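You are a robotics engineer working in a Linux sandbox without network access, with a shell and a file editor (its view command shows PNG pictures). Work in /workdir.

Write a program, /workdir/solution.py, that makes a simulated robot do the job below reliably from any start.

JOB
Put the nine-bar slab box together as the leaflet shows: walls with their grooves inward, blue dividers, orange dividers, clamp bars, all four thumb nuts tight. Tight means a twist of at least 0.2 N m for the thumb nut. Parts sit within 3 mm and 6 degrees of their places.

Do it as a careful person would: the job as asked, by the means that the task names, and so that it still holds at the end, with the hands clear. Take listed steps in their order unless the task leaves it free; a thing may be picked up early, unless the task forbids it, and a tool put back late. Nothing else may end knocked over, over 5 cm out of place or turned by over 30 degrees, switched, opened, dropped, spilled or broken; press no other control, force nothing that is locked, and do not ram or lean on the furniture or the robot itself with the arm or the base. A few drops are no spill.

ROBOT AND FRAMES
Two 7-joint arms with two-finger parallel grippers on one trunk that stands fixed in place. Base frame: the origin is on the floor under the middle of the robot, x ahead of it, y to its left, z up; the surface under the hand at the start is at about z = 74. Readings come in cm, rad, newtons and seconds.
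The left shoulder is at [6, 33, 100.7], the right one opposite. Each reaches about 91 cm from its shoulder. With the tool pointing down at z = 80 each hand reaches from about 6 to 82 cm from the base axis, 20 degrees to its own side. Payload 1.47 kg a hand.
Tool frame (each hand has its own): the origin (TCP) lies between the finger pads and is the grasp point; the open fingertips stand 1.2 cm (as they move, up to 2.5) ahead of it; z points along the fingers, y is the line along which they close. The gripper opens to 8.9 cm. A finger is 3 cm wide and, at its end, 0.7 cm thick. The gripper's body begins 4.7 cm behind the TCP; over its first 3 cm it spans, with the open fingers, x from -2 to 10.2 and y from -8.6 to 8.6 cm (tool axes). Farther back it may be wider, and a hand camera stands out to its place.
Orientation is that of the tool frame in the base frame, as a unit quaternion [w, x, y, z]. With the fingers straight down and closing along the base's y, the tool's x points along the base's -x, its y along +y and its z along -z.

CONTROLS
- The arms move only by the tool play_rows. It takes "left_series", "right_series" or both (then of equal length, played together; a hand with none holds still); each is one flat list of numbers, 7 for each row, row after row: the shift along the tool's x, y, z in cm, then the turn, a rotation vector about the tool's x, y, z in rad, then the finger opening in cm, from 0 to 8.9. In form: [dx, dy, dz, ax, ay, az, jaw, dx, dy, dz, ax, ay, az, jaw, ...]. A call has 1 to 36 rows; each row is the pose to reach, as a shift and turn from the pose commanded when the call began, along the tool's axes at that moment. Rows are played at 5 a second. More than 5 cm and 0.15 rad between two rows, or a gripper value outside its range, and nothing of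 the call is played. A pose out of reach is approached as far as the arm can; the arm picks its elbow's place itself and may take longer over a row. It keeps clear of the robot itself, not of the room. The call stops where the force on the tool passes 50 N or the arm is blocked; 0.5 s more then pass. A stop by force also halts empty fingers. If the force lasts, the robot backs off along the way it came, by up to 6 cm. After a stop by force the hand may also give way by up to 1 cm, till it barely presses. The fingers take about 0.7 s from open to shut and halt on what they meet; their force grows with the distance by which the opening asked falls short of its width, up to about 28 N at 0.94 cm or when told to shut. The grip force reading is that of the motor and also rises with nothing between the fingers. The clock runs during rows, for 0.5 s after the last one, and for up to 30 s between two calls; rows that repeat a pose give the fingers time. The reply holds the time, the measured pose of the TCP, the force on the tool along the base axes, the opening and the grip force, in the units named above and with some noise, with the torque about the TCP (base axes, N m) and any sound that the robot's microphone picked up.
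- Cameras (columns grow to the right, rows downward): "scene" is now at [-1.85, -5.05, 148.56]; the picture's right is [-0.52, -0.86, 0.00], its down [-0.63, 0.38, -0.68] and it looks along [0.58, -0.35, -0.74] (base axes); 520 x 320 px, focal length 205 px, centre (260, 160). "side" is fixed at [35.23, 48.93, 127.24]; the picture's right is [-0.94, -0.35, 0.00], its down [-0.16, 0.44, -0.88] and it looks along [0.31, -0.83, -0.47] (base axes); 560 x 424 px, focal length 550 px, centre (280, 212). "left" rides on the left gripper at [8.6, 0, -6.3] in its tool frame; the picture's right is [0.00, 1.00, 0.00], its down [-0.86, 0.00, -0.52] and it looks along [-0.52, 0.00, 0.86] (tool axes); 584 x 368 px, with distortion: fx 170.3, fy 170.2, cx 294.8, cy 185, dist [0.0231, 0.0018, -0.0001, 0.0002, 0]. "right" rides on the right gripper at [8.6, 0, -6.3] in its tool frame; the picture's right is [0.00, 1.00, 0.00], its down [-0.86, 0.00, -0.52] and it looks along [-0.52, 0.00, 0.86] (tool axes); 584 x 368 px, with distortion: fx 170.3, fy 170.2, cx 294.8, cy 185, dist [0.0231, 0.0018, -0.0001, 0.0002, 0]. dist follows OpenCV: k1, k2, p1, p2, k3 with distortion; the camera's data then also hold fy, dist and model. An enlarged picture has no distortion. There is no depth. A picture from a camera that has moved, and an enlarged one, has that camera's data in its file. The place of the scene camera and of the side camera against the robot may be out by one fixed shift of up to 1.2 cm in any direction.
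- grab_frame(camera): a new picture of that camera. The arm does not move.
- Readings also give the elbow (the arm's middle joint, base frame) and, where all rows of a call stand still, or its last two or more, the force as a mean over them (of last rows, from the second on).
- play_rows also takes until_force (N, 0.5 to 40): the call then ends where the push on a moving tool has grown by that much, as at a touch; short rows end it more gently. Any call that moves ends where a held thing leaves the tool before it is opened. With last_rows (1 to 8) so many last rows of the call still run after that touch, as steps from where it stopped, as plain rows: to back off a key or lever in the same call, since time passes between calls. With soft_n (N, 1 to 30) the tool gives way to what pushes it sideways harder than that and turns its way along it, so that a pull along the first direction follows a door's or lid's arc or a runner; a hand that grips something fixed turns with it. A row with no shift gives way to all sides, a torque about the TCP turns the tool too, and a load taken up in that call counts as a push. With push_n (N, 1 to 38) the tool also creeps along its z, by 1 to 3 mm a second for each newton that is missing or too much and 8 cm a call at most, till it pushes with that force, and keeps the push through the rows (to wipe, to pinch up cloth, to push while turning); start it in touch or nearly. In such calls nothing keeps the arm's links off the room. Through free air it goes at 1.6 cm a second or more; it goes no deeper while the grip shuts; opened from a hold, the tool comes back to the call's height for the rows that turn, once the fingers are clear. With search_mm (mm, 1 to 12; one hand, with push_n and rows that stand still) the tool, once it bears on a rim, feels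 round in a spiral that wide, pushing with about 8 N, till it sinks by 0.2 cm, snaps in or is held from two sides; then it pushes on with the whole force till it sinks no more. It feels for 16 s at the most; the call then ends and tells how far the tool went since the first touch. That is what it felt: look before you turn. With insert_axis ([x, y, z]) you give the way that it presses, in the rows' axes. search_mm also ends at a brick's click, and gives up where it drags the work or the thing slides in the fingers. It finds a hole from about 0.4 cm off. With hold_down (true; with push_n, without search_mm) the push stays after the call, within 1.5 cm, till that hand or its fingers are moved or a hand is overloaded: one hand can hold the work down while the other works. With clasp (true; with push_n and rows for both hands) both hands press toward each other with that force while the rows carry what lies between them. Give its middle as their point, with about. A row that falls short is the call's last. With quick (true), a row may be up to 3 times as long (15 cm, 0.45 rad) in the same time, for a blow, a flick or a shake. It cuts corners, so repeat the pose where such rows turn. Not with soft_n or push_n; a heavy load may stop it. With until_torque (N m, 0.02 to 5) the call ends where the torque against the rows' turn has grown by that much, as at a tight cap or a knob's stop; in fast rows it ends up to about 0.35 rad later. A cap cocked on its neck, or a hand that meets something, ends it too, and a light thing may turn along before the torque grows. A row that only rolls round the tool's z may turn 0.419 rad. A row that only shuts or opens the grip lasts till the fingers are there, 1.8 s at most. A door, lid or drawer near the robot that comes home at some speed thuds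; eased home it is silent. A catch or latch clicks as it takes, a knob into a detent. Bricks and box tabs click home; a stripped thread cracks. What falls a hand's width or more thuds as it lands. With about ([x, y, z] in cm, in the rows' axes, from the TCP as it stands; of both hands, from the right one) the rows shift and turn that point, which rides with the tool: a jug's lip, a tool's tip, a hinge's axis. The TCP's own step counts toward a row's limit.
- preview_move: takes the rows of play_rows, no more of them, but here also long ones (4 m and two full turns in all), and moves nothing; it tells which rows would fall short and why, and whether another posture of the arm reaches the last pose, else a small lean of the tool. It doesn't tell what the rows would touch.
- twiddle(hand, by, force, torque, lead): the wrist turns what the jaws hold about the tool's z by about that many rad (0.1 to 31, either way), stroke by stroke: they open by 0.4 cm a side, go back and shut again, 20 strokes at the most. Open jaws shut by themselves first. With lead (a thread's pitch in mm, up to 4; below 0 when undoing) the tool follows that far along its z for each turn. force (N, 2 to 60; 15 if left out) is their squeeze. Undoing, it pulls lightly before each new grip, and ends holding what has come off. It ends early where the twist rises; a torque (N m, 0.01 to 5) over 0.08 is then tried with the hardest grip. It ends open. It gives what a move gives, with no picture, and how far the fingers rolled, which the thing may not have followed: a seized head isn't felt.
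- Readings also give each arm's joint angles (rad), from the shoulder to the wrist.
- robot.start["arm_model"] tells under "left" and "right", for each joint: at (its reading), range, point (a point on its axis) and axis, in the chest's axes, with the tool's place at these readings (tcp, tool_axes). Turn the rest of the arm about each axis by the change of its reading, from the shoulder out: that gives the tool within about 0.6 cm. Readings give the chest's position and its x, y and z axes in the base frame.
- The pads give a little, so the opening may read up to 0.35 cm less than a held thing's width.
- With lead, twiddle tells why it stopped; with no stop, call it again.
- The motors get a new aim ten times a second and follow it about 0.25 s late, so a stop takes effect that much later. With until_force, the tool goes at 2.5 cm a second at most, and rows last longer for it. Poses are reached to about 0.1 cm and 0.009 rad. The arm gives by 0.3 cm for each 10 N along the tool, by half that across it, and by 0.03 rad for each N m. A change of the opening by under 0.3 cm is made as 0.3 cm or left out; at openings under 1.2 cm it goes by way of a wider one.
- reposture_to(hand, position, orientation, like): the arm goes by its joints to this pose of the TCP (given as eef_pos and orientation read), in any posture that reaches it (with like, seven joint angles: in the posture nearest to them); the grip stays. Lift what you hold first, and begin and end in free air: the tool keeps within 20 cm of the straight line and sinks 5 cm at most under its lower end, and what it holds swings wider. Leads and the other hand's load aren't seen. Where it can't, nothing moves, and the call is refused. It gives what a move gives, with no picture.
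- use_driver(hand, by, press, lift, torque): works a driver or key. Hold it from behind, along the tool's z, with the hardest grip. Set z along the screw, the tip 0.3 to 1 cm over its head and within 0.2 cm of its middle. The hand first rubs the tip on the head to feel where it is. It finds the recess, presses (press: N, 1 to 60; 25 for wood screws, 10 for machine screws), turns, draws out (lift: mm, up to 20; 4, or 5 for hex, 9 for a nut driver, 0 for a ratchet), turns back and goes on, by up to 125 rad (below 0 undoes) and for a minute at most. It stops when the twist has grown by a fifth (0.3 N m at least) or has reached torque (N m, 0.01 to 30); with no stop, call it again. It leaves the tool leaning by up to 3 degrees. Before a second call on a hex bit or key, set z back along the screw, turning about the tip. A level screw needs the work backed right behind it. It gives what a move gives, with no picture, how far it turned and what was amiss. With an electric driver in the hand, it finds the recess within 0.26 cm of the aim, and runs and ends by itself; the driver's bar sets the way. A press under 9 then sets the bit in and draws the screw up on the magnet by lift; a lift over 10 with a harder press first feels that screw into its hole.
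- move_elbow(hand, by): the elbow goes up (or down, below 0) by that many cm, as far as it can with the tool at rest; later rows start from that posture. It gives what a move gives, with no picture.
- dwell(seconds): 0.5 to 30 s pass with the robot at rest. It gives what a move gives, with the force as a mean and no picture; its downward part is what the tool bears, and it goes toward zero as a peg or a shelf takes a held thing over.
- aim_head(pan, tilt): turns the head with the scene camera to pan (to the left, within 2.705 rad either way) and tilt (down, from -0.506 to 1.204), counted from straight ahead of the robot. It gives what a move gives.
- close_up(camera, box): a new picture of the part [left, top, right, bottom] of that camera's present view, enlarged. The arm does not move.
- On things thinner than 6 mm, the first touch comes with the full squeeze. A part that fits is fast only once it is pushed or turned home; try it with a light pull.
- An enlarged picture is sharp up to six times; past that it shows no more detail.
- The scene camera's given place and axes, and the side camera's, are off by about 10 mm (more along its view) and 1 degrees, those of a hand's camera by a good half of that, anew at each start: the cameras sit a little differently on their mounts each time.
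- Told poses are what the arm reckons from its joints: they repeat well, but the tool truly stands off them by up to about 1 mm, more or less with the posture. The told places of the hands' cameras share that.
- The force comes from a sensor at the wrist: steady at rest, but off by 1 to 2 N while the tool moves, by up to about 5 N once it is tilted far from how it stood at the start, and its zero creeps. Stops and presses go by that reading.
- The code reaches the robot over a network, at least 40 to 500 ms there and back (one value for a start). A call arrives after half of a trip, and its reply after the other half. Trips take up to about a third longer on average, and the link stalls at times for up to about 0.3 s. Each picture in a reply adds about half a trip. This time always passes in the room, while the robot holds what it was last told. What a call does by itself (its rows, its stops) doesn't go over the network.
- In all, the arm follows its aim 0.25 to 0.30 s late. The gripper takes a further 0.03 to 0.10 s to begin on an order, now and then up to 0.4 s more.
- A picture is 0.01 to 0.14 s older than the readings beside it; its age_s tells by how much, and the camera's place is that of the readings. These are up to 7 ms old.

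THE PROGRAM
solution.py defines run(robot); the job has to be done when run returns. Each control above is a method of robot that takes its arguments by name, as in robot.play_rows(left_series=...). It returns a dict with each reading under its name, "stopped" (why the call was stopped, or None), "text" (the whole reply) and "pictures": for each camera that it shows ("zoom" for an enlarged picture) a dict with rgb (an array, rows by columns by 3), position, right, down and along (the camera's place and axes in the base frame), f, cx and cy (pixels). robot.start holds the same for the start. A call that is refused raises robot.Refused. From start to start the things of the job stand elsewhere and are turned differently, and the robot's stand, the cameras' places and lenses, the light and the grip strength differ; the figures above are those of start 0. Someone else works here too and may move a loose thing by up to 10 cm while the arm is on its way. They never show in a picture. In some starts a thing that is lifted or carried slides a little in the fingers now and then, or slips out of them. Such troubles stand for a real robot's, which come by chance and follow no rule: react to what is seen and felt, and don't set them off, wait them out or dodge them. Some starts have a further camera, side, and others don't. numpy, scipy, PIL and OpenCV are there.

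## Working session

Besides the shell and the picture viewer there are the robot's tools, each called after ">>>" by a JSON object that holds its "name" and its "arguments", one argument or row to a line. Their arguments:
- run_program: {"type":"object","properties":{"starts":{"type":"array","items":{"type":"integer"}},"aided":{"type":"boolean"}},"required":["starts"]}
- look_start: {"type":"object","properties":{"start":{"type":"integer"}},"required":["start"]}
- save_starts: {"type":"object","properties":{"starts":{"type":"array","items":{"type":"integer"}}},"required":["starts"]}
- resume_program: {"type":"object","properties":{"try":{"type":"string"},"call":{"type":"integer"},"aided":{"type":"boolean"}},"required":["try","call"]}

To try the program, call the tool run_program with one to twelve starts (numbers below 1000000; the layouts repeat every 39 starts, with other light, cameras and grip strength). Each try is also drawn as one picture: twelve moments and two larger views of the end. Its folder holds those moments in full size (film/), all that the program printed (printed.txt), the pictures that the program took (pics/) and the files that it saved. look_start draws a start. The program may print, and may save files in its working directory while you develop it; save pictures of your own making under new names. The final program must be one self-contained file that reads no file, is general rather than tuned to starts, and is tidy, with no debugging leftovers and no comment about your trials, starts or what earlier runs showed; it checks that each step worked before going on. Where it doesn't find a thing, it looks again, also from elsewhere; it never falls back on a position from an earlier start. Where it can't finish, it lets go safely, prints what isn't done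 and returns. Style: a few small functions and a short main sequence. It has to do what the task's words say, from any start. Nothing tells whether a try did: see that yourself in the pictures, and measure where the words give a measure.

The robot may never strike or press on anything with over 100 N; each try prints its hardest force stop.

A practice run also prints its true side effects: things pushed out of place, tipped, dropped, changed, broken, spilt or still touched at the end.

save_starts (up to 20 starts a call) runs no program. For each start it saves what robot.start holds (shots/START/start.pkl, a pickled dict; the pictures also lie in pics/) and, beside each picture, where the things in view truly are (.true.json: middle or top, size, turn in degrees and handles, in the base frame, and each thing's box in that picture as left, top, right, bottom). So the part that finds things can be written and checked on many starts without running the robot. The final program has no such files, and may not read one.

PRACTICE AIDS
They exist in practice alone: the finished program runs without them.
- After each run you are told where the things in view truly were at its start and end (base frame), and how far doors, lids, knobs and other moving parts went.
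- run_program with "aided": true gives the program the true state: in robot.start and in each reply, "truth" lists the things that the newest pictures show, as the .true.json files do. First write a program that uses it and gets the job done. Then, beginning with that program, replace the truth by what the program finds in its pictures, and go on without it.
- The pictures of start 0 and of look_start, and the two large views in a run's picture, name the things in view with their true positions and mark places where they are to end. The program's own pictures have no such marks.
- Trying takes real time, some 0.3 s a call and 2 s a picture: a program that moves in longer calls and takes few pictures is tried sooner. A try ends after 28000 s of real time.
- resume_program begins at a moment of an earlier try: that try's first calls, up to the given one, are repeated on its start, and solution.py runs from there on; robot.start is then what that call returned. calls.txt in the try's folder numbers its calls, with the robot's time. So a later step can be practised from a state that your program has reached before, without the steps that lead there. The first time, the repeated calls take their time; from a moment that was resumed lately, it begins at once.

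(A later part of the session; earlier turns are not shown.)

>>> {"name": "run_program", "arguments": {
  "starts": [41,42,43,44,45,46,47,48,49,50,51,66],
  "aided": true
}}

```text
start 41: the program ran to its end; ended at 1328 s after 881 calls; force stops 0; side effects: none; picture: runs/020_start41/film.png
truly, at the start (base frame, cm): slab box base middle [71.5, -37.0, 78.1], turned -91.0 degrees; long wall middle [68.9, -21.7, 77.1], turned 0.0 degrees; long wall middle [68.9, -55.1, 77.1], turned -180.0 degrees; short wall middle [68.9, -17.4, 77.1], turned 0.0 degrees; short wall middle [68.9, -59.4, 77.1], turned -180.0 degrees; blue divider middle [68.9, -13.4, 77.1], turned 0.0 degrees; blue divider middle [68.9, -63.4, 77.1], turned -180.0 degrees; orange divider middle [68.9, -9.9, 77.1], turned 0.0 degrees; orange divider middle [68.9, -66.9, 77.1], turned -180.0 degrees; clamp bar middle [46.7, -43.7, 74.5], turned 1.0 degrees; clamp bar middle [46.3, -28.0, 74.5], turned -125.0 degrees; thumb nut middle [43.1, -50.3, 74.6], turned 174.0 degrees; thumb nut middle [47.4, -8.9, 74.6], turned -155.0 degrees; thumb nut middle [50.4, -52.2, 74.6], turned -152.0 degrees; thumb nut middle [54.9, -60.3, 74.6], turned -128.0 degrees; green soap strip middle [54.9, -0.2, 74.7], turned 0.0 degrees
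truly, at the end (base frame, cm): slab box base middle [72.0, -36.7, 78.1], turned -92.0 degrees; long wall middle [64.2, -36.5, 77.7], turned 88.0 degrees; long wall middle [79.9, -36.9, 77.7], turned -92.0 degrees; short wall middle [72.4, -26.8, 77.7], turned -2.0 degrees; short wall middle [71.8, -46.6, 77.7], turned 178.0 degrees; blue divider middle [69.7, -36.6, 77.7], turned -92.0 degrees; blue divider middle [74.5, -36.8, 77.7], turned 88.0 degrees; orange divider middle [72.1, -33.5, 77.7], turned -2.0 degrees; orange divider middle [71.9, -39.8, 77.7], turned 178.0 degrees; clamp bar middle [80.6, -37.0, 80.7], turned -92.0 degrees; clamp bar middle [63.6, -36.5, 80.7], turned 88.0 degrees; thumb nut middle [80.2, -47.6, 81.8], turned 173.0 degrees; thumb nut middle [63.9, -25.8, 81.8], turned -177.0 degrees; thumb nut middle [63.2, -47.0, 81.8], turned 165.0 degrees; thumb nut middle [80.9, -26.4, 81.8], turned -112.0 degrees; green soap strip middle [54.9, 30.3, 74.7], turned -1.0 degrees

start 42: the program ran to its end; ended at 1618 s after 831 calls; force stops 0; side effects: none; picture: runs/020_start42/film.png
truly, at the start (base frame, cm): slab box base middle [69.2, -34.7, 78.1], turned -100.0 degrees; long wall middle [68.9, -16.7, 77.1], turned 0.0 degrees; long wall middle [68.9, -50.1, 77.1], turned -180.0 degrees; short wall middle [68.9, -12.4, 77.1], turned 0.0 degrees; short wall middle [68.9, -54.4, 77.1], turned -180.0 degrees; blue divider middle [68.9, -8.4, 77.1], turned 0.0 degrees; blue divider middle [68.9, -58.4, 77.1], turned -180.0 degrees; orange divider middle [68.9, -4.9, 77.1], turned 0.0 degrees; orange divider middle [68.9, -61.9, 77.1], turned -180.0 degrees; clamp bar middle [40.8, -25.2, 74.5], turned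 -79.0 degrees; clamp bar middle [52.5, -39.8, 74.5], turned -89.0 degrees; thumb nut middle [47.0, -1.7, 74.6], turned -152.0 degrees; thumb nut middle [47.7, -13.5, 74.6], turned -148.0 degrees; thumb nut middle [42.5, -46.8, 74.6], turned -22.0 degrees; thumb nut middle [65.1, -69.7, 74.6], turned -3.0 degrees; green soap strip middle [54.9, 35.3, 74.7], turned -1.0 degrees
truly, at the end (base frame, cm): slab box base middle [68.2, -34.5, 78.1], turned -99.0 degrees; long wall middle [60.5, -33.3, 77.7], turned 81.0 degrees; long wall middle [76.0, -35.6, 77.7], turned -99.0 degrees; short wall middle [69.6, -24.7, 77.7], turned -9.0 degrees; short wall middle [66.8, -44.3, 77.7], turned 171.0 degrees; blue divider middle [65.8, -34.2, 77.7], turned 82.0 degrees; blue divider middle [70.5, -34.9, 77.7], turned -98.0 degrees; orange divider middle [68.6, -31.4, 77.7], turned -9.0 degrees; orange divider middle [67.7, -37.6, 77.7], turned 171.0 degrees; clamp bar middle [59.8, -33.3, 80.7], turned -99.0 degrees; clamp bar middle [76.5, -35.7, 80.7], turned 81.0 degrees; thumb nut middle [75.0, -46.3, 81.8], turned 143.0 degrees; thumb nut middle [78.2, -25.3, 81.8], turned 177.0 degrees; thumb nut middle [61.4, -22.8, 81.8], turned -13.0 degrees; thumb nut middle [58.2, -43.8, 81.8], turned 10.0 degrees; green soap strip middle [54.9, 35.3, 74.7], turned -1.0 degrees

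start 43: the program ran to its end; ended at 1305 s after 858 calls; force stops 0; side effects: none; picture: runs/020_start43/film.png
truly, at the start (base frame, cm): slab box base middle [71.6, -27.6, 78.1], turned -87.0 degrees; long wall middle [68.9, -11.7, 77.1], turned 0.0 degrees; long wall middle [68.9, -45.1, 77.1], turned -180.0 degrees; short wall middle [68.9, -7.4, 77.1], turned 0.0 degrees; short wall middle [68.9, -49.4, 77.1], turned -180.0 degrees; blue divider middle [68.9, -3.4, 77.1], turned 0.0 degrees; blue divider middle [68.9, -53.4, 77.1], turned -180.0 degrees; orange divider middle [68.9, 0.1, 77.1], turned 0.0 degrees; orange divider middle [68.9, -56.9, 77.1], turned -180.0 degrees; clamp bar middle [45.1, -26.0, 74.5], turned -96.0 degrees; clamp bar middle [53.1, -19.1, 74.5], turned -91.0 degrees; thumb nut middle [53.4, 5.8, 74.6], turned 66.0 degrees; thumb nut middle [58.1, -21.4, 74.6], turned -94.0 degrees; thumb nut middle [58.2, -32.1, 74.6], turned -155.0 degrees; thumb nut middle [49.9, -43.1, 74.6], turned -103.0 degrees; green soap strip middle [54.9, 9.8, 74.7], turned 0.0 degrees
truly, at the end (base frame, cm): slab box base middle [71.0, -27.9, 78.1], turned -86.0 degrees; long wall middle [78.8, -27.4, 77.7], turned -86.0 degrees; long wall middle [63.2, -28.5, 77.7], turned 94.0 degrees; short wall middle [70.4, -18.0, 77.7], turned 4.0 degrees; short wall middle [71.8, -37.8, 77.7], turned -176.0 degrees; blue divider middle [73.4, -27.7, 77.7], turned 94.0 degrees; blue divider middle [68.6, -28.1, 77.7], turned -86.0 degrees; orange divider middle [71.2, -31.1, 77.7], turned 4.0 degrees; orange divider middle [70.8, -24.8, 77.7], turned -176.0 degrees; clamp bar middle [62.6, -28.5, 80.7], turned -86.0 degrees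; clamp bar middle [79.5, -27.2, 80.7], turned -86.0 degrees; thumb nut middle [63.3, -39.1, 81.8], turned -27.0 degrees; thumb nut middle [78.7, -16.7, 81.8], turned -97.0 degrees; thumb nut middle [61.8, -17.9, 81.8], turned -142.0 degrees; thumb nut middle [80.2, -37.9, 81.8], turned -124.0 degrees; green soap strip middle [54.9, 40.3, 74.7], turned -1.0 degrees

start 44: the program ran to its end; ended at 1665 s after 898 calls; force stops 0; side effects: none; picture: runs/020_start44/film.png
truly, at the start (base frame, cm): slab box base middle [71.4, -29.1, 78.1], turned -91.0 degrees; long wall middle [68.9, -11.7, 77.1], turned 0.0 degrees; long wall middle [68.9, -45.1, 77.1], turned -180.0 degrees; short wall middle [68.9, -7.4, 77.1], turned 0.0 degrees; short wall middle [68.9, -49.4, 77.1], turned -180.0 degrees; blue divider middle [68.9, -3.4, 77.1], turned 0.0 degrees; blue divider middle [68.9, -53.4, 77.1], turned -180.0 degrees; orange divider middle [68.9, 0.1, 77.1], turned 0.0 degrees; orange divider middle [68.9, -56.9, 77.1], turned -180.0 degrees; clamp bar middle [56.2, -26.4, 74.5], turned -90.0 degrees; clamp bar middle [51.0, -27.7, 74.5], turned -86.0 degrees; thumb nut middle [38.8, -20.8, 74.6], turned -162.0 degrees; thumb nut middle [46.9, -9.5, 74.6], turned 159.0 degrees; thumb nut middle [54.2, -50.2, 74.6], turned 6.0 degrees; thumb nut middle [59.2, -64.7, 74.6], turned -119.0 degrees; green soap strip middle [54.9, 9.8, 74.7], turned 0.0 degrees
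truly, at the end (base frame, cm): slab box base middle [70.8, -29.1, 78.1], turned -91.0 degrees; long wall middle [78.6, -29.3, 77.7], turned -91.0 degrees; long wall middle [63.0, -29.0, 77.7], turned 89.0 degrees; short wall middle [71.0, -19.2, 77.7], turned -1.0 degrees; short wall middle [70.7, -39.1, 77.7], turned 179.0 degrees; blue divider middle [68.4, -29.1, 77.7], turned 89.0 degrees; blue divider middle [73.2, -29.2, 77.7], turned -91.0 degrees; orange divider middle [70.8, -32.3, 77.7], turned -1.0 degrees; orange divider middle [70.9, -26.0, 77.7], turned 179.0 degrees; clamp bar middle [62.4, -29.0, 80.7], turned -91.0 degrees; clamp bar middle [79.3, -29.3, 80.7], turned -91.0 degrees; thumb nut middle [62.1, -39.6, 81.8], turned 176.0 degrees; thumb nut middle [79.5, -18.7, 81.8], turned 141.0 degrees; thumb nut middle [79.1, -39.9, 81.8], turned 4.0 degrees; thumb nut middle [62.5, -18.4, 81.8], turned -84.0 degrees; green soap strip middle [54.9, 40.3, 74.7], turned -1.0 degrees

start 45: the program ran to its end; ended at 1553 s after 864 calls; force stops 0; side effects: none; picture: runs/020_start45/film.png
truly, at the start (base frame, cm): slab box base middle [71.4, -28.4, 78.1], turned -90.0 degrees; long wall middle [68.9, -11.7, 77.1], turned 0.0 degrees; long wall middle [68.9, -45.1, 77.1], turned -180.0 degrees; short wall middle [68.9, -7.4, 77.1], turned 0.0 degrees; short wall middle [68.9, -49.4, 77.1], turned -180.0 degrees; blue divider middle [68.9, -3.4, 77.1], turned 0.0 degrees; blue divider middle [68.9, -53.4, 77.1], turned -180.0 degrees; orange divider middle [68.9, 0.1, 77.1], turned 0.0 degrees; orange divider middle [68.9, -56.9, 77.1], turned -180.0 degrees; clamp bar middle [54.3, -24.3, 74.5], turned -93.0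 degrees; clamp bar middle [42.1, -26.3, 74.5], turned 101.0 degrees; thumb nut middle [66.5, 6.2, 74.6], turned -82.0 degrees; thumb nut middle [53.5, -7.9, 74.6], turned -19.0 degrees; thumb nut middle [49.8, -44.9, 74.6], turned -145.0 degrees; thumb nut middle [54.8, -40.0, 74.6], turned -80.0 degrees; green soap strip middle [54.9, 9.8, 74.7], turned 0.0 degrees
truly, at the end (base frame, cm): slab box base middle [72.1, -28.4, 78.1], turned -90.0 degrees; long wall middle [80.0, -28.4, 77.7], turned -90.0 degrees; long wall middle [64.3, -28.4, 77.7], turned 90.0 degrees; short wall middle [72.3, -18.5, 77.7], turned 0.0 degrees; short wall middle [72.1, -38.3, 77.7], turned 180.0 degrees; blue divider middle [74.6, -28.4, 77.7], turned 90.0 degrees; blue divider middle [69.8, -28.4, 77.7], turned -90.0 degrees; orange divider middle [72.2, -31.5, 77.7], turned 0.0 degrees; orange divider middle [72.2, -25.3, 77.7], turned 180.0 degrees; clamp bar middle [63.7, -28.3, 80.7], turned -90.0 degrees; clamp bar middle [80.7, -28.4, 80.7], turned -90.0 degrees; thumb nut middle [63.6, -39.0, 81.8], turned -179.0 degrees; thumb nut middle [63.7, -17.8, 81.8], turned -46.0 degrees; thumb nut middle [80.6, -39.1, 81.8], turned -151.0 degrees; thumb nut middle [80.7, -17.9, 81.8], turned -118.0 degrees; green soap strip middle [54.9, 40.3, 74.7], turned -1.0 degrees

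start 46: the program ran to its end; ended at 723 s after 504 calls; force stops 0; side effects: none; picture: runs/020_start46/film.png
truly, at the start (base frame, cm): slab box base middle [70.1, -28.4, 78.1], turned -90.0 degrees; long wall middle [68.9, -11.7, 77.1], turned 0.0 degrees; long wall middle [68.9, -45.1, 77.1], turned -180.0 degrees; short wall middle [68.9, -7.4, 77.1], turned 0.0 degrees; short wall middle [68.9, -49.4, 77.1], turned -180.0 degrees; blue divider middle [68.9, -3.4, 77.1], turned 0.0 degrees; blue divider middle [68.9, -53.4, 77.1], turned -180.0 degrees; orange divider middle [68.9, 0.1, 77.1], turned 0.0 degrees; orange divider middle [68.9, -56.9, 77.1], turned -180.0 degrees; clamp bar middle [54.2, -33.7, 74.5], turned -96.0 degrees; clamp bar middle [44.5, -43.1, 74.5], turned 110.0 degrees; thumb nut middle [79.4, 4.2, 74.6], turned -73.0 degrees; thumb nut middle [48.3, -15.1, 74.6], turned 98.0 degrees; thumb nut middle [54.8, -62.0, 74.6], turned -139.0 degrees; thumb nut middle [77.9, -61.4, 74.6], turned -136.0 degrees; green soap strip middle [54.9, 9.8, 74.7], turned 0.0 degrees
truly, at the end (base frame, cm): slab box base middle [65.1, -28.4, 78.1], turned -90.0 degrees; long wall middle [72.8, -28.4, 77.7], turned -90.0 degrees; long wall middle [57.2, -28.4, 77.7], turned 90.0 degrees; short wall middle [65.1, -18.4, 77.7], turned 0.0 degrees; short wall middle [65.0, -38.3, 77.7], turned 180.0 degrees; blue divider middle [68.1, -8.1, 78.9], turned 15.0 degrees; blue divider middle [62.6, -28.3, 77.7], turned -90.0 degrees; orange divider middle [68.9, 0.1, 77.1], turned 0.0 degrees; orange divider middle [68.9, -56.9, 77.1], turned -180.0 degrees; clamp bar middle [37.0, -46.2, 74.5], turned 112.0 degrees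; clamp bar middle [44.5, -43.1, 74.5], turned 110.0 degrees; thumb nut middle [79.4, 4.2, 74.6], turned -73.0 degrees; thumb nut middle [48.3, -15.1, 74.6], turned 98.0 degrees; thumb nut middle [54.8, -62.0, 74.6], turned -139.0 degrees; green soap strip middle [54.9, 40.3, 74.7], turned -1.0 degrees; yellow soap strip middle [54.9, 35.9, 74.7], turned 0.0 degrees
Stopped: no blue divider could be brought to its place. Not fitted: blue divider, orange divider, orange divider, clamp bar, clamp bar, thumb nut, thumb nut, thumb nut, thumb nut

start 47: the program ran to its end; ended at 655 s after 479 calls; force stops 0; side effects: none; picture: runs/020_start47/film.png
truly, at the start (base frame, cm): slab box base middle [69.0, -32.8, 78.1], turned -95.0 degrees; long wall middle [68.9, -16.7, 77.1], turned 0.0 degrees; long wall middle [68.9, -50.1, 77.1], turned -180.0 degrees; short wall middle [68.9, -12.4, 77.1], turned 0.0 degrees; short wall middle [68.9, -54.4, 77.1], turned -180.0 degrees; blue divider middle [68.9, -8.4, 77.1], turned 0.0 degrees; blue divider middle [68.9, -58.4, 77.1], turned -180.0 degrees; orange divider middle [68.9, -4.9, 77.1], turned 0.0 degrees; orange divider middle [68.9, -61.9, 77.1], turned -180.0 degrees; clamp bar middle [38.8, -31.4, 74.5], turned -102.0 degrees; clamp bar middle [54.0, -32.3, 74.5], turned -92.0 degrees; thumb nut middle [57.9, -12.1, 74.6], turned 36.0 degrees; thumb nut middle [51.3, -6.0, 74.6], turned 111.0 degrees; thumb nut middle [41.0, -54.2, 74.6], turned -177.0 degrees; thumb nut middle [63.5, -67.0, 74.6], turned 89.0 degrees; green soap strip middle [54.9, 4.8, 74.7], turned 0.0 degrees
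truly, at the end (base frame, cm): slab box base middle [64.1, -32.7, 78.1], turned -95.0 degrees; long wall middle [56.3, -31.9, 77.7], turned 85.0 degrees; long wall middle [71.9, -33.5, 77.7], turned -95.0 degrees; short wall middle [65.1, -22.8, 77.7], turned -5.0 degrees; short wall middle [63.2, -42.6, 77.7], turned 175.0 degrees; blue divider middle [61.7, -32.5, 77.7], turned 85.0 degrees; blue divider middle [66.5, -32.9, 77.7], turned -95.0 degrees; orange divider middle [64.5, -29.6, 77.7], turned -6.0 degrees; orange divider middle [63.9, -35.8, 77.7], turned 174.0 degrees; clamp bar middle [38.8, -31.4, 74.5], turned -102.0 degrees; clamp bar middle [46.0, -14.1, 74.5], turned -90.0 degrees; thumb nut middle [57.9, -12.1, 74.6], turned 36.0 degrees; thumb nut middle [51.3, -6.0, 74.6], turned 111.0 degrees; thumb nut middle [41.0, -54.2, 74.6], turned -177.0 degrees; thumb nut middle [63.5, -67.0, 74.6], turned 89.0 degrees; green soap strip middle [54.9, 35.3, 74.7], turned -1.0 degrees
Stopped: the box can't be made out. Not fitted: clamp bar, clamp bar, thumb nut, thumb nut, thumb nut, thumb nut

start 48: the program ran to its end; ended at 1932 s after 1165 calls; force stops 0; side effects: none; picture: runs/020_start48/film.png
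truly, at the start (base frame, cm): slab box base middle [70.2, -29.4, 78.1], turned -92.0 degrees; long wall middle [68.9, -11.7, 77.1], turned 0.0 degrees; long wall middle [68.9, -45.1, 77.1], turned -180.0 degrees; short wall middle [68.9, -7.4, 77.1], turned 0.0 degrees; short wall middle [68.9, -49.4, 77.1], turned -180.0 degrees; blue divider middle [68.9, -3.4, 77.1], turned 0.0 degrees; blue divider middle [68.9, -53.4, 77.1], turned -180.0 degrees; orange divider middle [68.9, 0.1, 77.1], turned 0.0 degrees; orange divider middle [68.9, -56.9, 77.1], turned -180.0 degrees; clamp bar middle [57.0, -27.3, 74.5], turned -88.0 degrees; clamp bar middle [52.3, -28.4, 74.5], turned -87.0 degrees; thumb nut middle [52.4, -55.7, 74.6], turned 138.0 degrees; thumb nut middle [41.9, -19.3, 74.6], turned 154.0 degrees; thumb nut middle [41.5, -46.2, 74.6], turned -124.0 degrees; thumb nut middle [47.9, -46.0, 74.6], turned -153.0 degrees; green soap strip middle [54.9, 40.3, 74.7], turned -1.0 degrees
truly, at the end (base frame, cm): slab box base middle [64.2, -29.5, 78.1], turned -93.0 degrees; long wall middle [72.1, -30.0, 77.7], turned -93.0 degrees; long wall middle [56.4, -29.0, 77.7], turned 87.0 degrees; short wall middle [64.9, -19.6, 77.7], turned -3.0 degrees; short wall middle [63.7, -39.4, 77.7], turned 177.0 degrees; blue divider middle [66.7, -29.7, 77.7], turned 87.0 degrees; blue divider middle [61.9, -29.4, 77.7], turned -93.0 degrees; orange divider middle [64.2, -32.7, 77.7], turned -4.0 degrees; orange divider middle [64.5, -26.4, 77.7], turned 176.0 degrees; clamp bar middle [72.8, -30.1, 80.7], turned -93.0 degrees; clamp bar middle [55.8, -29.0, 80.7], turned -94.0 degrees; thumb nut middle [56.4, -18.4, 81.8], turned 173.0 degrees; thumb nut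 middle [72.1, -40.6, 81.8], turned 128.0 degrees; thumb nut middle [51.2, -41.6, 74.6], turned 46.0 degrees; thumb nut middle [73.4, -19.4, 81.8], turned -137.0 degrees; green soap strip middle [54.9, 40.3, 74.7], turned -1.0 degrees
Stopped: no thumb nut could be brought to its place. Not fitted: thumb nut

start 49: the program ran to its end; ended at 982 s after 385 calls; force stops 0; side effects: none; picture: runs/020_start49/film.png
truly, at the start (base frame, cm): slab box base middle [68.4, -29.9, 78.1], turned -82.0 degrees; long wall middle [68.9, -11.7, 77.1], turned 0.0 degrees; long wall middle [68.9, -45.1, 77.1], turned -180.0 degrees; short wall middle [68.9, -7.4, 77.1], turned 0.0 degrees; short wall middle [68.9, -49.4, 77.1], turned -180.0 degrees; blue divider middle [68.9, -3.4, 77.1], turned 0.0 degrees; blue divider middle [68.9, -53.4, 77.1], turned -180.0 degrees; orange divider middle [68.9, 0.1, 77.1], turned 0.0 degrees; orange divider middle [68.9, -56.9, 77.1], turned -180.0 degrees; clamp bar middle [42.7, -5.1, 74.5], turned 59.0 degrees; clamp bar middle [35.6, -45.5, 74.5], turned -73.0 degrees; thumb nut middle [59.2, 5.2, 74.6], turned -38.0 degrees; thumb nut middle [48.1, -19.0, 74.6], turned 153.0 degrees; thumb nut middle [45.3, -54.9, 74.6], turned -92.0 degrees; thumb nut middle [63.4, -67.2, 74.6], turned 139.0 degrees; green soap strip middle [54.9, 9.8, 74.7], turned 0.0 degrees
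truly, at the end (base frame, cm): slab box base middle [63.9, -30.1, 78.1], turned -82.0 degrees; long wall middle [71.6, -28.9, 77.7], turned -82.0 degrees; long wall middle [56.1, -31.2, 77.7], turned 98.0 degrees; short wall middle [67.1, -15.4, 76.5], turned 5.0 degrees; short wall middle [68.9, -49.4, 77.1], turned -180.0 degrees; blue divider middle [68.9, -3.4, 77.1], turned 0.0 degrees; blue divider middle [68.9, -53.4, 77.1], turned -180.0 degrees; orange divider middle [68.9, 0.1, 77.1], turned 0.0 degrees; orange divider middle [68.9, -56.9, 77.1], turned -180.0 degrees; clamp bar middle [42.7, -5.1, 74.5], turned 59.0 degrees; clamp bar middle [35.6, -45.5, 74.5], turned -73.0 degrees; thumb nut middle [59.2, 5.2, 74.6], turned -38.0 degrees; thumb nut middle [48.1, -19.0, 74.6], turned 153.0 degrees; thumb nut middle [45.3, -54.9, 74.6], turned -92.0 degrees; thumb nut middle [63.4, -67.2, 74.6], turned 139.0 degrees; green soap strip middle [54.9, 40.3, 74.7], turned -1.0 degrees
Stopped: the arm met something on its way. Not fitted: short wall, short wall, blue divider, blue divider, orange divider, orange divider, clamp bar, clamp bar, thumb nut, thumb nut, thumb nut, thumb nut

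start 50: the program ran to its end; ended at 1319 s after 878 calls; force stops 0; side effects: none; picture: runs/020_start50/film.png
truly, at the start (base frame, cm): slab box base middle [71.6, -29.0, 78.1], turned -89.0 degrees; long wall middle [68.9, -11.7, 77.1], turned 0.0 degrees; long wall middle [68.9, -45.1, 77.1], turned -180.0 degrees; short wall middle [68.9, -7.4, 77.1], turned 0.0 degrees; short wall middle [68.9, -49.4, 77.1], turned -180.0 degrees; blue divider middle [68.9, -3.4, 77.1], turned 0.0 degrees; blue divider middle [68.9, -53.4, 77.1], turned -180.0 degrees; orange divider middle [68.9, 0.1, 77.1], turned 0.0 degrees; orange divider middle [68.9, -56.9, 77.1], turned -180.0 degrees; clamp bar middle [58.0, -27.6, 74.5], turned -92.0 degrees; clamp bar middle [50.2, -34.7, 74.5], turned -81.0 degrees; thumb nut middle [41.8, -14.2, 74.6], turned -101.0 degrees; thumb nut middle [47.4, -15.1, 74.6], turned 95.0 degrees; thumb nut middle [68.4, -69.2, 74.6], turned 10.0 degrees; thumb nut middle [54.0, -55.5, 74.6], turned 40.0 degrees; green soap strip middle [54.9, 9.8, 74.7], turned 0.0 degrees
truly, at the end (base frame, cm): slab box base middle [71.4, -29.3, 78.1], turned -89.0 degrees; long wall middle [79.2, -29.3, 77.7], turned -89.0 degrees; long wall middle [63.5, -29.4, 77.7], turned 90.0 degrees; short wall middle [71.3, -19.5, 77.7], turned 1.0 degrees; short wall middle [71.5, -39.3, 77.7], turned -180.0 degrees; blue divider middle [73.8, -29.4, 77.7], turned 91.0 degrees; blue divider middle [69.0, -29.4, 77.7], turned -89.0 degrees; orange divider middle [71.4, -32.5, 77.7], turned 0.0 degrees; orange divider middle [71.4, -26.2, 77.7], turned -180.0 degrees; clamp bar middle [80.0, -29.3, 80.7], turned -89.0 degrees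; clamp bar middle [63.0, -29.3, 80.7], turned -89.0 degrees; thumb nut middle [79.8, -18.6, 81.8], turned -125.0 degrees; thumb nut middle [80.0, -39.8, 81.8], turned 68.0 degrees; thumb nut middle [63.0, -40.0, 81.8], turned 16.0 degrees; thumb nut middle [62.8, -18.8, 81.8], turned 75.0 degrees; green soap strip middle [54.9, 40.3, 74.7], turned -1.0 degrees

start 51: the program ran to its end; ended at 1360 s after 840 calls; force stops 0; side effects: none; picture: runs/020_start51/film.png
truly, at the start (base frame, cm): slab box base middle [70.5, -30.4, 78.1], turned -88.0 degrees; long wall middle [68.9, -11.7, 77.1], turned 0.0 degrees; long wall middle [68.9, -45.1, 77.1], turned -180.0 degrees; short wall middle [68.9, -7.4, 77.1], turned 0.0 degrees; short wall middle [68.9, -49.4, 77.1], turned -180.0 degrees; blue divider middle [68.9, -3.4, 77.1], turned 0.0 degrees; blue divider middle [68.9, -53.4, 77.1], turned -180.0 degrees; orange divider middle [68.9, 0.1, 77.1], turned 0.0 degrees; orange divider middle [68.9, -56.9, 77.1], turned -180.0 degrees; clamp bar middle [57.4, -28.4, 74.5], turned -90.0 degrees; clamp bar middle [50.7, -27.4, 74.5], turned -80.0 degrees; thumb nut middle [52.1, -3.4, 74.6], turned -103.0 degrees; thumb nut middle [53.0, -10.3, 74.6], turned -163.0 degrees; thumb nut middle [41.6, -20.7, 74.6], turned -84.0 degrees; thumb nut middle [56.1, -60.5, 74.6], turned -179.0 degrees; green soap strip middle [54.9, 9.8, 74.7], turned 0.0 degrees
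truly, at the end (base frame, cm): slab box base middle [70.4, -30.5, 78.1], turned -88.0 degrees; long wall middle [78.3, -30.1, 77.7], turned -88.0 degrees; long wall middle [62.6, -30.8, 77.7], turned 92.0 degrees; short wall middle [70.1, -20.5, 77.7], turned 2.0 degrees; short wall middle [70.9, -40.4, 77.7], turned -178.0 degrees; blue divider middle [72.9, -30.4, 77.7], turned 92.0 degrees; blue divider middle [68.1, -30.6, 77.7], turned -88.0 degrees; orange divider middle [70.6, -33.6, 77.7], turned 2.0 degrees; orange divider middle [70.3, -27.3, 77.7], turned -178.0 degrees; clamp bar middle [79.0, -30.1, 80.7], turned -88.0 degrees; clamp bar middle [62.0, -30.8, 80.7], turned 92.0 degrees; thumb nut middle [61.5, -20.2, 81.8], turned -126.0 degrees; thumb nut middle [62.4, -41.4, 81.8], turned 145.0 degrees; thumb nut middle [79.3, -40.7, 81.8], turned -124.0 degrees; thumb nut middle [78.5, -19.5, 81.8], turned -139.0 degrees; green soap strip middle [54.9, 40.3, 74.7], turned -1.0 degrees

start 66: the program ran to its end; ended at 1668 s after 926 calls; force stops 0; side effects: none; picture: runs/020_start66/film.png
truly, at the start (base frame, cm): slab box base middle [71.2, -26.8, 78.1], turned -89.0 degrees; long wall middle [68.9, -11.7, 77.1], turned 0.0 degrees; long wall middle [68.9, -45.1, 77.1], turned -180.0 degrees; short wall middle [68.9, -7.4, 77.1], turned 0.0 degrees; short wall middle [68.9, -49.4, 77.1], turned -180.0 degrees; blue divider middle [68.9, -3.4, 77.1], turned 0.0 degrees; blue divider middle [68.9, -53.4, 77.1], turned -180.0 degrees; orange divider middle [68.9, 0.1, 77.1], turned 0.0 degrees; orange divider middle [68.9, -56.9, 77.1], turned -180.0 degrees; clamp bar middle [55.1, -36.6, 74.5], turned -94.0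 degrees; clamp bar middle [46.7, -36.1, 74.5], turned 89.0 degrees; thumb nut middle [43.6, -7.8, 74.6], turned 28.0 degrees; thumb nut middle [48.5, -1.6, 74.6], turned -40.0 degrees; thumb nut middle [54.2, -53.1, 74.6], turned 75.0 degrees; thumb nut middle [63.2, -67.0, 74.6], turned -172.0 degrees; green soap strip middle [54.9, 9.8, 74.7], turned 0.0 degrees
truly, at the end (base frame, cm): slab box base middle [71.3, -26.8, 78.1], turned -89.0 degrees; long wall middle [79.1, -26.7, 77.7], turned -89.0 degrees; long wall middle [63.4, -27.0, 77.7], turned 91.0 degrees; short wall middle [71.1, -16.9, 77.7], turned 1.0 degrees; short wall middle [71.6, -36.7, 77.7], turned -179.0 degrees; blue divider middle [73.7, -26.8, 77.7], turned 91.0 degrees; blue divider middle [68.9, -26.9, 77.7], turned -89.0 degrees; orange divider middle [71.4, -30.0, 77.7], turned 1.0 degrees; orange divider middle [71.2, -23.7, 77.7], turned -179.0 degrees; clamp bar middle [62.7, -27.0, 80.7], turned 91.0 degrees; clamp bar middle [79.9, -26.6, 80.7], turned -89.0 degrees; thumb nut middle [62.6, -16.4, 81.8], turned 4.0 degrees; thumb nut middle [63.0, -37.6, 81.8], turned -80.0 degrees; thumb nut middle [80.0, -37.2, 81.8], turned 93.0 degrees; thumb nut middle [79.6, -16.0, 81.8], turned -133.0 degrees; green soap strip middle [54.9, 40.3, 74.7], turned -1.0 degrees
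```

```bash
cd /workdir; for s in 41 42 43 44 45 46 47 48 49 50 51 66; do echo "== $s"; grep -n -E "heard|leant|raised|-> False|REFUSED|left the|blocked" runs/020_start$s/log.txt | sed -E 's/ +/ /g; s/T=\[[^]]*\]//; s/; the commanded.*//; s/ t=[0-9.]+//' | cut -c1-170 | head -14; done
```

```text
== 41
63: #attempt -> False
439:306 play_ p=[68.93,-9.84,86.89] a=-0.5,-0.1,-0.2 F=[-0.3,0.1,0.1]  g=0.0 stopped in row 5 (right hand): the held thing left the tool
442: #attempt -> False
== 42
62: #attempt -> False
== 43
64: #attempt -> False
89: #attempt -> False
114: #attempt -> False
== 44
65: #attempt -> False
90: #attempt -> False
355:248 play_ p=[68.91,-53.39,87.32] a=0.1,-0.1,-0.2 F=[-0.4,0.1,0.0]  g=0.0 stopped in row 5 (right hand): the held thing left the tool
358: #attempt -> False
652:454 play_ p=[39.96,-36.89,84.14] a=-51.3,0.0,-0.1 F=[0.0,0.3,0.3]  g=0.0 stopped in row 5 (right hand): the held thing left the tool
655: #attempt -> False
== 45
62: #attempt -> False
88: #attempt -> False
1012: #attempt -> False
== 46
53:#grasp raised Dropped()
54:#set_aside raised Dropped()
57: #attempt -> False
91: #attempt -> False
118: #attempt -> False
164: #box_stayed -> False
466:331 play_ p=[68.83,-3.2,88.15] a=0.2,-0.1,-0.1 F=[-0.2,-0.3,-0.1]  g=0.0 stopped in row 6 (right hand): the held thing left the tool
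469: #attempt -> False
487:346 repos p=[67.51,-11.37,91.53] a=27.1,-0.1,-0.1 F=[0.5,-0.5,1.3]  g=0.0 heard: thud | stopped (right hand): the held thing left the tool
490: #attempt -> False
524: #attempt -> False
650:#add raised Stuck('no blue divider could be brought to its place')
== 47
63: #attempt -> False
646:#attempt raised Stuck("the box can't be made out")
647:#add raised Stuck("the box can't be made out")
== 48
63: #attempt -> False
90: #attempt -> False
1000:743 repos p=[53.6,-36.23,89.11] a=-6.5,-0.8,-0.3 F=[-0.1,3.0,-1.1]  g=0.0 heard: thud | stopped (right hand): the held thing left the tool
1003: #attempt -> False
1037: #attempt -> False
1074: #start_nut -> False
1098: #start_nut -> False
1122: #start_nut -> False
1140: #attempt -> False
1177: #start_nut -> False
1201: #start_nut -> False
1225: #start_nut -> False
1243: #attempt -> False
1280: #start_nut -> False
== 49
193:136 repos p=[64.69,-17.86,92.75] a=6.5,-0.1,0.0 F=[-2.5,2.3,-2.5]  g=0.0 heard: thud | stopped (right hand): the held thing left the tool
196: #attempt -> False
230: #attempt -> False
266: #attempt -> False
302: #attempt -> False
338: #attempt -> False
374: #attempt -> False
458:379 repos p=[18.99,-12.14,91.92] a=-174.9,24.7,4.6 F=[0.0,0.4,-0.8]  g=1.4 the right upper arm leant on something, up to 50 N | stopped (right hand): the arm was bloc
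459:#attempt raised Stuck('the arm met something on its way')
460:#add raised Stuck('the arm met something on its way')
461:380 play_ p=[43.98,39.55,106.01] a=-0.2,0.1,0.2 F=[-0.4,0.3,0.1]  g=8.88 the right upper arm leant on something, up to 30 N rt=935
462:381 play_ p=[43.99,39.57,105.99] a=-0.2,-0.0,0.1 F=[-0.3,0.3,0.1]  g=8.88 the right upper arm leant on something, up to 17 N rt=936
463:382 repos p=[43.99,39.57,106.0] a=-0.2,-0.0,0.1 F=[-0.3,0.3,0.1]  g=8.88 the right upper arm leant on something, up to 16 N rt=936
464:383 play_ p=[18.88,-12.1,91.92] a=-175.6,24.7,4.9 F=[0.1,0.4,-0.6]  g=2.81 the right upper arm leant on something, up to 16 N rt=937
== 50
65: #attempt -> False
91: #attempt -> False
1020: #attempt -> False
== 51
64: #attempt -> False
90: #attempt -> False
== 66
64: #attempt -> False
605:#grasp raised Dropped()
608: #attempt -> False
642: #attempt -> False
```

```bash
cd /workdir; W=200 dev/lg 020_start46 458 492 | grep -v -E "dwell|grab"; echo; W=200 dev/lg 020_start49 183 200 | grep -v -E "dwell|grab"; echo; W=200 dev/lg 020_start48 990 1003 | grep -v -E "dwell|grab"
```

```text
#grasp blue divider@[68.8 -3.2 77. 0.2] right [68.82 -3.22 79.2 0.15 0 180]
326 repos p=[68.83,-3.22,89.5] a=0.5,-0.1,-0.1 F=[-0.4,-0.1,0.4] T=[0.02,-0.06,-0.01] g=0.0
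327 play_ p=[68.82,-3.2,89.49] a=0.5,-0.1,-0.1 F=[-0.1,-0.5,0.0] T=[0.1,-0.02,-0.01] g=1.68
328 play_ p=[68.83,-3.26,83.87] a=0.5,-0.1,-0.1 F=[-0.2,0.1,0.2] T=[0.0,-0.04,-0.01] g=1.68
329 play_ p=[68.85,-3.26,79.14] a=0.5,-0.1,-0.1 F=[-0.3,-0.2,0.2] T=[0.04,-0.05,-0.01] g=1.68
 #lower -> -0.06 [68.82 -3.22 79.2 0.15 0 180] 4.70
330 play_ p=[68.85,-3.26,79.14] a=0.2,-0.1,-0.1 F=[-0.3,-0.3,0.4] T=[0.06,-0.1,-0.01] g=0.28
 #grasp -> [-0.02 0 2.09 0 0 180]
331 play_ p=[68.83,-3.2,88.15] a=0.2,-0.1,-0.1 F=[-0.2,-0.3,-0.1] T=[0.06,-0.04,-0.02] g=0.0 stopped in row 6 (right hand): the held thing left the tool; the commanded pose is now the measured one
332 play_ p=[68.84,-3.21,88.17] a=0.2,-0.1,-0.1 F=[-0.2,-0.3,0.2] T=[0.06,-0.04,-0.02] g=1.4
333 play_ p=[68.79,-3.2,89.52] a=0.2,-0.1,-0.1 F=[0.2,-0.4,-0.4] T=[0.08,0.02,-0.02] g=1.4
 #attempt -> False
#attempt blue divider@[68.8 -3.2 77. 0.2] [0 -2.45 3.05 0 0 0]
334 repos p=[63.93,1.73,92.41] a=0.0,8.5,-0.2 F=[-0.6,0.0,0.3] T=[0.03,-0.09,-0.01] g=1.4
337 repos p=[63.88,-8.21,92.37] a=0.1,8.4,0.1 F=[-0.2,-0.2,0.0] T=[0.05,-0.03,-0.01] g=1.4
 #fit blue divider n=1 v=2 q=0.53 at [67.59 -3.22 77.05 0.28] moved [-1.23 0.01 0 0.12 0 0] true [67.6, -3.4, 77.1] 0.0 0 err [-0.01 0.18 -0.05]
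#grasp blue divider@[67.6 -3.2 77. 0.3] right [67.59 -3.22 79.2 0.28 0 180]
340 repos p=[67.64,-3.21,89.45] a=0.3,-0.1,0.1 F=[-0.3,-0.3,-0.2] T=[0.06,-0.06,-0.01] g=1.4
341 play_ p=[67.65,-3.21,89.44] a=0.3,-0.1,0.1 F=[-0.3,-0.4,0.0] T=[0.08,-0.05,-0.02] g=1.68
342 play_ p=[67.56,-3.21,83.96] a=0.3,-0.1,0.2 F=[0.0,-0.1,0.4] T=[0.04,0.0,-0.02] g=1.68
343 play_ p=[67.64,-3.24,79.13] a=0.3,-0.1,0.1 F=[-0.5,-0.2,0.3] T=[0.05,-0.08,-0.01] g=1.68
 #lower -> -0.07 [67.59 -3.22 79.2 0.28 0 180] 4.70
344 play_ p=[67.59,-3.25,79.2] a=0.3,-0.1,0.2 F=[-0.5,-0.3,0.1] T=[0.07,-0.08,-0.02] g=0.28
 #grasp -> [0.01 0 2.15 0 0 180]
345 play_ p=[67.62,-3.31,89.51] a=0.3,-0.1,0.1 F=[-0.3,-0.2,0.0] T=[0.05,-0.05,-0.02] g=0.28
346 repos p=[67.51,-11.37,91.53] a=27.1,-0.1,-0.1 F=[0.5,-0.5,1.3] T=[0.05,0.06,-0.01] g=0.0 heard: thud | stopped (right hand): the held thing left the tool; the commanded pose is now the measured on
347 play_ p=[67.63,-11.3,91.65] a=27.1,0.1,0.1 F=[-0.2,-0.2,0.3] T=[0.04,-0.03,-0.01] g=1.4
348 play_ p=[67.63,-11.3,91.65] a=27.1,0.1,0.1 F=[-0.2,-0.3,0.4] T=[0.06,-0.04,-0.01] g=1.4
 #attempt -> False
#attempt blue divider@[67.6 -3.2 77. 0.3] [0 -2.45 3.05 0 0 0]
349 repos p=[62.63,1.71,92.35] a=0.4,8.6,-0.3 F=[0.3,-0.6,0.4] T=[0.11,0.04,0.0] g=1.4

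 #fit short wall n=1 v=2 q=0.72 at [68.88 -7.46 77.1 -0.14] moved [0.01 0.02 0 -0.04 0 0] true [68.9, -7.4, 77.1] 0.0 0 err [-0.02 -0.06 0]
#grasp short wall@[68.9 -7.5 77.1 -0.1] right [68.88 -7.46 79.3 -0.14 0 180]
130 repos p=[68.9,-7.48,89.43] a=0.1,0.1,-0.1 F=[0.3,0.0,-0.2] T=[0.0,0.03,-0.01] g=0.0
131 play_ p=[68.9,-7.46,89.45] a=0.1,0.1,-0.1 F=[0.1,-0.1,0.1] T=[0.01,0.01,-0.01] g=2.59
132 play_ p=[68.88,-7.45,84.04] a=0.1,0.1,-0.1 F=[0.4,0.3,0.0] T=[-0.04,0.06,-0.01] g=2.59
133 play_ p=[68.87,-7.46,79.25] a=0.1,0.1,-0.1 F=[0.1,0.5,0.0] T=[-0.06,0.02,-0.01] g=2.59
 #lower -> -0.05 [68.88 -7.46 79.3 -0.14 0 180] 4.70
134 play_ p=[68.87,-7.46,79.28] a=0.1,0.1,-0.1 F=[0.2,0.4,0.1] T=[-0.05,-0.03,0.0] g=1.19
 #grasp -> [0.01 0 2.18 0 0 180]
135 play_ p=[68.88,-7.51,89.43] a=0.1,-0.0,-0.2 F=[0.0,0.3,-1.5] T=[-0.04,0.01,-0.01] g=1.19
136 repos p=[64.69,-17.86,92.75] a=6.5,-0.1,0.0 F=[-2.5,2.3,-2.5] T=[-0.23,-0.23,-0.01] g=0.0 heard: thud | stopped (right hand): the held thing left the tool; the commanded pose is now the measured o
137 play_ p=[65.2,-18.5,93.21] a=5.6,0.6,0.2 F=[0.3,0.1,-0.2] T=[-0.01,0.05,-0.01] g=1.4
138 play_ p=[65.21,-18.48,93.2] a=5.6,0.6,0.2 F=[0.1,0.5,-0.3] T=[-0.06,0.02,-0.01] g=1.4
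 #attempt -> False
#attempt short wall@[68.9 -7.5 77.1 -0.1] [9.9 0 3.1 -90 0 0]
139 repos p=[64.06,-2.61,92.47] a=-0.3,8.7,-0.1 F=[0.0,0.2,0.0] T=[-0.03,0.01,-0.01] g=1.4

 #fit thumb nut n=1 v=2 q=0.56 at [41.46 -46.17 74.6 0.69] moved [-0.03 0.03 0 0.12 0 0] true [41.5, -46.2, 74.6] -124.0 0 err [-0.04 0.03 0]
#grasp thumb nut@[41.5 -46.2 74.6 0.7] right [41.46 -46.17 76.65 -14.31 0 180]
737 repos p=[41.39,-46.23,89.51] a=-14.6,0.1,0.0 F=[-0.4,0.5,-0.6] T=[-0.07,-0.06,-0.01] g=0.0
738 play_ p=[41.4,-46.23,89.51] a=-14.3,0.1,0.0 F=[-0.4,0.4,-0.8] T=[-0.05,-0.06,-0.01] g=4.0
739 play_ p=[41.4,-46.15,79.62] a=-14.3,0.1,0.0 F=[0.1,0.6,-0.7] T=[-0.07,0.02,-0.01] g=4.0
740 play_ p=[41.42,-46.19,76.69] a=-14.3,0.1,0.0 F=[-0.4,0.5,-0.4] T=[-0.06,-0.06,0.0] g=4.0
 #lower -> 0.04 [41.46 -46.17 76.65 -14.31 0 180] 2.95
741 play_ p=[41.41,-46.19,76.7] a=-14.3,0.1,0.0 F=[-0.3,0.5,-0.3] T=[-0.05,-0.03,0.0] g=2.55
 #grasp -> [0.04 0 2.1 -15. 0 180]
742 play_ p=[41.44,-46.22,89.51] a=-14.3,0.1,0.1 F=[-0.4,0.7,-1.0] T=[-0.09,-0.06,-0.02] g=2.55
743 repos p=[53.6,-36.23,89.11] a=-6.5,-0.8,-0.3 F=[-0.1,3.0,-1.1] T=[-0.29,0.0,0.0] g=0.0 heard: thud | stopped (right hand): the held thing left the tool; the commanded pose is now the measured one
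744 play_ p=[53.47,-36.81,89.17] a=-6.9,-0.6,-0.3 F=[-0.6,0.6,-0.3] T=[-0.08,-0.09,-0.01] g=1.41
745 play_ p=[53.42,-36.82,89.51] a=-6.9,-0.6,-0.1 F=[-0.4,0.7,-0.7] T=[-0.09,-0.06,0.0] g=1.41
 #attempt -> False
```

View /workdir/runs/020_start46/film.png

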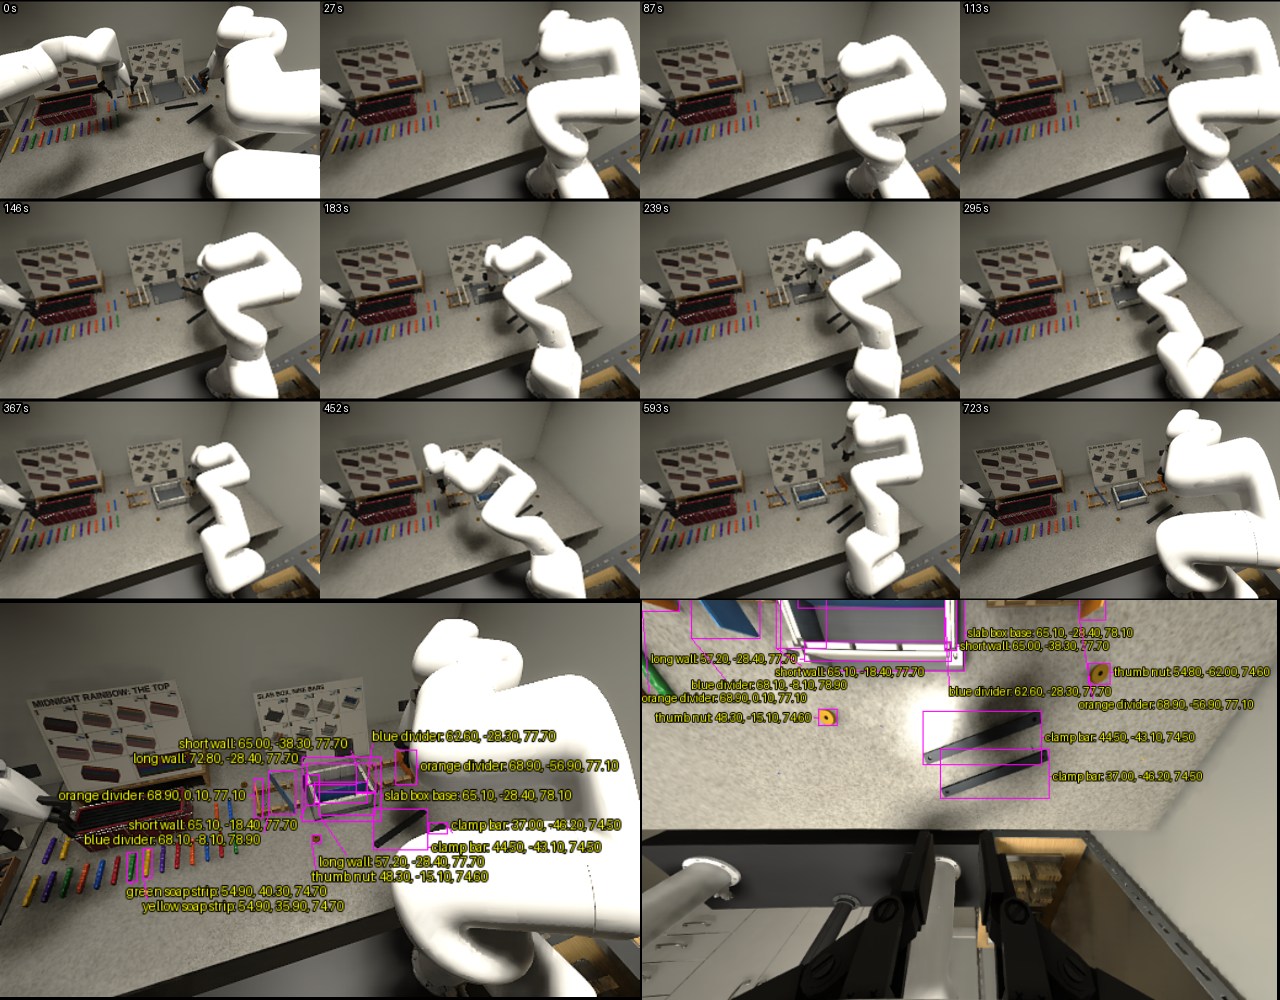

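```bash
cd /workdir; W=230 dev/lg 020_start48 1038 1076 | grep -E "#fit|start_nut|first touch|^7[89][0-9] play" | cut -c1-200; echo; grep -E "#fit base|#find base" runs/020_start47/log.txt | sed -E 's/ +/ /g' | awk '{printf "%s %s %s | ", $3,$4,$5}'; echo; python - <<'E'
import re,glob,numpy as np,collections
for s in (41,42,43,44,45,46,47,48,49,50,51,66):
    t=open(f'/workdir/runs/020_start{s}/log.txt').read()
    a=[float(x) for x in re.findall(r'#fit base n=\d+ v=2 q=(\S+)',t)]; b=[float(x) for x in re.findall(r'#fit base n=\d+ v=1 q=(\S+)',t)]
    c=[float(x) for x in re.findall(r'#fit (?!base).* n=1 v=2 q=(\S+)',t)]
    p=[float(x)-0.8 for x in re.findall(r'#lower -> (\S+) .*\] 6\n',t)]
    print(s,'box',min(a),'stayed',min(b),max(b),'parts',sorted(c)[:4],'proud',np.round([min(p),max(p)],2))
E
```

```text
 #fit thumb nut n=1 v=2 q=0.54 at [52.98 -42.2 74.6 -179.78] moved [-0.02 -0.12 0 0.27 0 0] 
783 play_ p=[52.93,-42.28,89.48] a=15.1,0.0,0.1 F=[-0.5,0.5,-0.6] T=[-0.06,-0.08,0.0] g=4.0
784 play_ p=[52.92,-42.2,79.58] a=15.1,-0.1,0.1 F=[-0.2,0.6,-0.6] T=[-0.08,-0.04,-0.01] g=4.0
785 play_ p=[52.92,-42.26,76.62] a=15.1,-0.1,0.1 F=[-0.2,0.2,-0.7] T=[-0.02,-0.03,-0.01] g=4.0
786 play_ p=[52.91,-42.28,76.63] a=15.1,-0.1,0.1 F=[-0.4,0.4,-0.8] T=[-0.04,-0.04,0.0] g=2.59
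787 play_ p=[52.92,-42.26,89.58] a=15.1,0.0,0.1 F=[-0.2,0.5,-1.1] T=[-0.05,-0.03,-0.01] g=2.59
 #fit base n=14 v=2 q=0.71 at [64.68 -29.46 74.6 88.08] moved [-0.02 0.02 0 0.07 0 0] true [64.6, -29.4, 78.1] -92.0 0 err [0.08 -0.06 -3.5]
#start_nut [55.74 -39.77 83.83 -1.92 0 -180]
795 play_ p=[55.79,-39.77,86.1] a=-2.2,0.0,-0.1 F=[-0.5,0.4,-1.2] T=[-0.04,-0.07,0.0] g=2.55
796 play_ p=[55.71,-39.82,83.81] a=-1.4,0.5,0.2 F=[-0.4,0.6,0.2] T=[-0.09,-0.11,0.0] g=2.55 the right tool went since the first touch: [-0.09, -0.07, -0.02] | stopped in row 5 (right hand): it sank an
797 play_ p=[55.83,-39.78,83.82] a=-178.9,-0.3,-0.3 F=[2.2,1.2,0.2] T=[-0.06,-0.13,0.0] g=2.55
798 play_ p=[55.82,-39.79,83.91] a=-178.9,-0.3,-0.5 F=[3.6,0.8,-2.7] T=[-0.02,-0.19,-0.01] g=2.55
799 play_ p=[55.82,-39.77,84.08] a=-178.9,-0.3,-0.5 F=[3.2,0.9,-2.5] T=[-0.06,-0.16,0.0] g=2.55
 #start_nut -> False

n=1 True at | n=1 v=2 q=0.45 | n=1 v=1 q=0.46 | n=2 v=2 q=0.64 | n=2 v=2 q=0.62 | n=2 v=2 q=0.46 | n=2 v=1 q=0.54 | n=3 v=2 q=0.62 | n=3 v=1 q=0.51 | n=4 v=2 q=0.65 | n=4 v=1 q=0.51 | n=5 v=2 q=0.62 | n=5 v=1 q=0.48 | n=6 v=2 q=0.61 | n=6 v=1 q=0.44 | n=7 v=2 q=0.62 | n=7 v=1 q=0.39 | n=8 v=2 q=0.62 | n=8 v=1 q=0.44 | n=9 v=2 q=0.37 | n=9 False at | n=9 v=2 q=0.16 | n=9 False at | n=9 v=2 q=0.17 | n=9 False at | 
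41 box 0.54 stayed 0.47 0.6 parts [0.68, 0.69, 0.7, 0.74] proud [-0.09  0.01]
42 box 0.43 stayed 0.46 0.62 parts [0.5, 0.55, 0.6, 0.62] proud [0.   0.05]
43 box 0.54 stayed 0.52 0.73 parts [0.61, 0.61, 0.62, 0.63] proud [0.   0.08]
44 box 0.62 stayed 0.51 0.72 parts [0.65, 0.71, 0.72, 0.74] proud [0.   0.08]
45 box 0.52 stayed 0.6 0.71 parts [0.6, 0.62, 0.66, 0.67] proud [-0.02  0.05]
46 box 0.44 stayed 0.32 0.56 parts [0.19, 0.24, 0.51, 0.53] proud [-0.02  0.04]
47 box 0.16 stayed 0.39 0.54 parts [0.51, 0.59, 0.6, 0.62] proud [-0.18  0.12]
48 box 0.49 stayed 0.45 0.6 parts [0.07, 0.14, 0.54, 0.54] proud [0.03 0.09]
49 box 0.49 stayed 0.47 0.58 parts [0.17, 0.27, 0.29, 0.29] proud [0.02 0.05]
50 box 0.54 stayed 0.58 0.68 parts [0.59, 0.61, 0.63, 0.69] proud [0.04 0.11]
51 box 0.62 stayed 0.6 0.82 parts [0.67, 0.67, 0.69, 0.71] proud [0.01 0.05]
66 box 0.58 stayed 0.51 0.72 parts [0.07, 0.61, 0.68, 0.69] proud [0.01 0.05]
```

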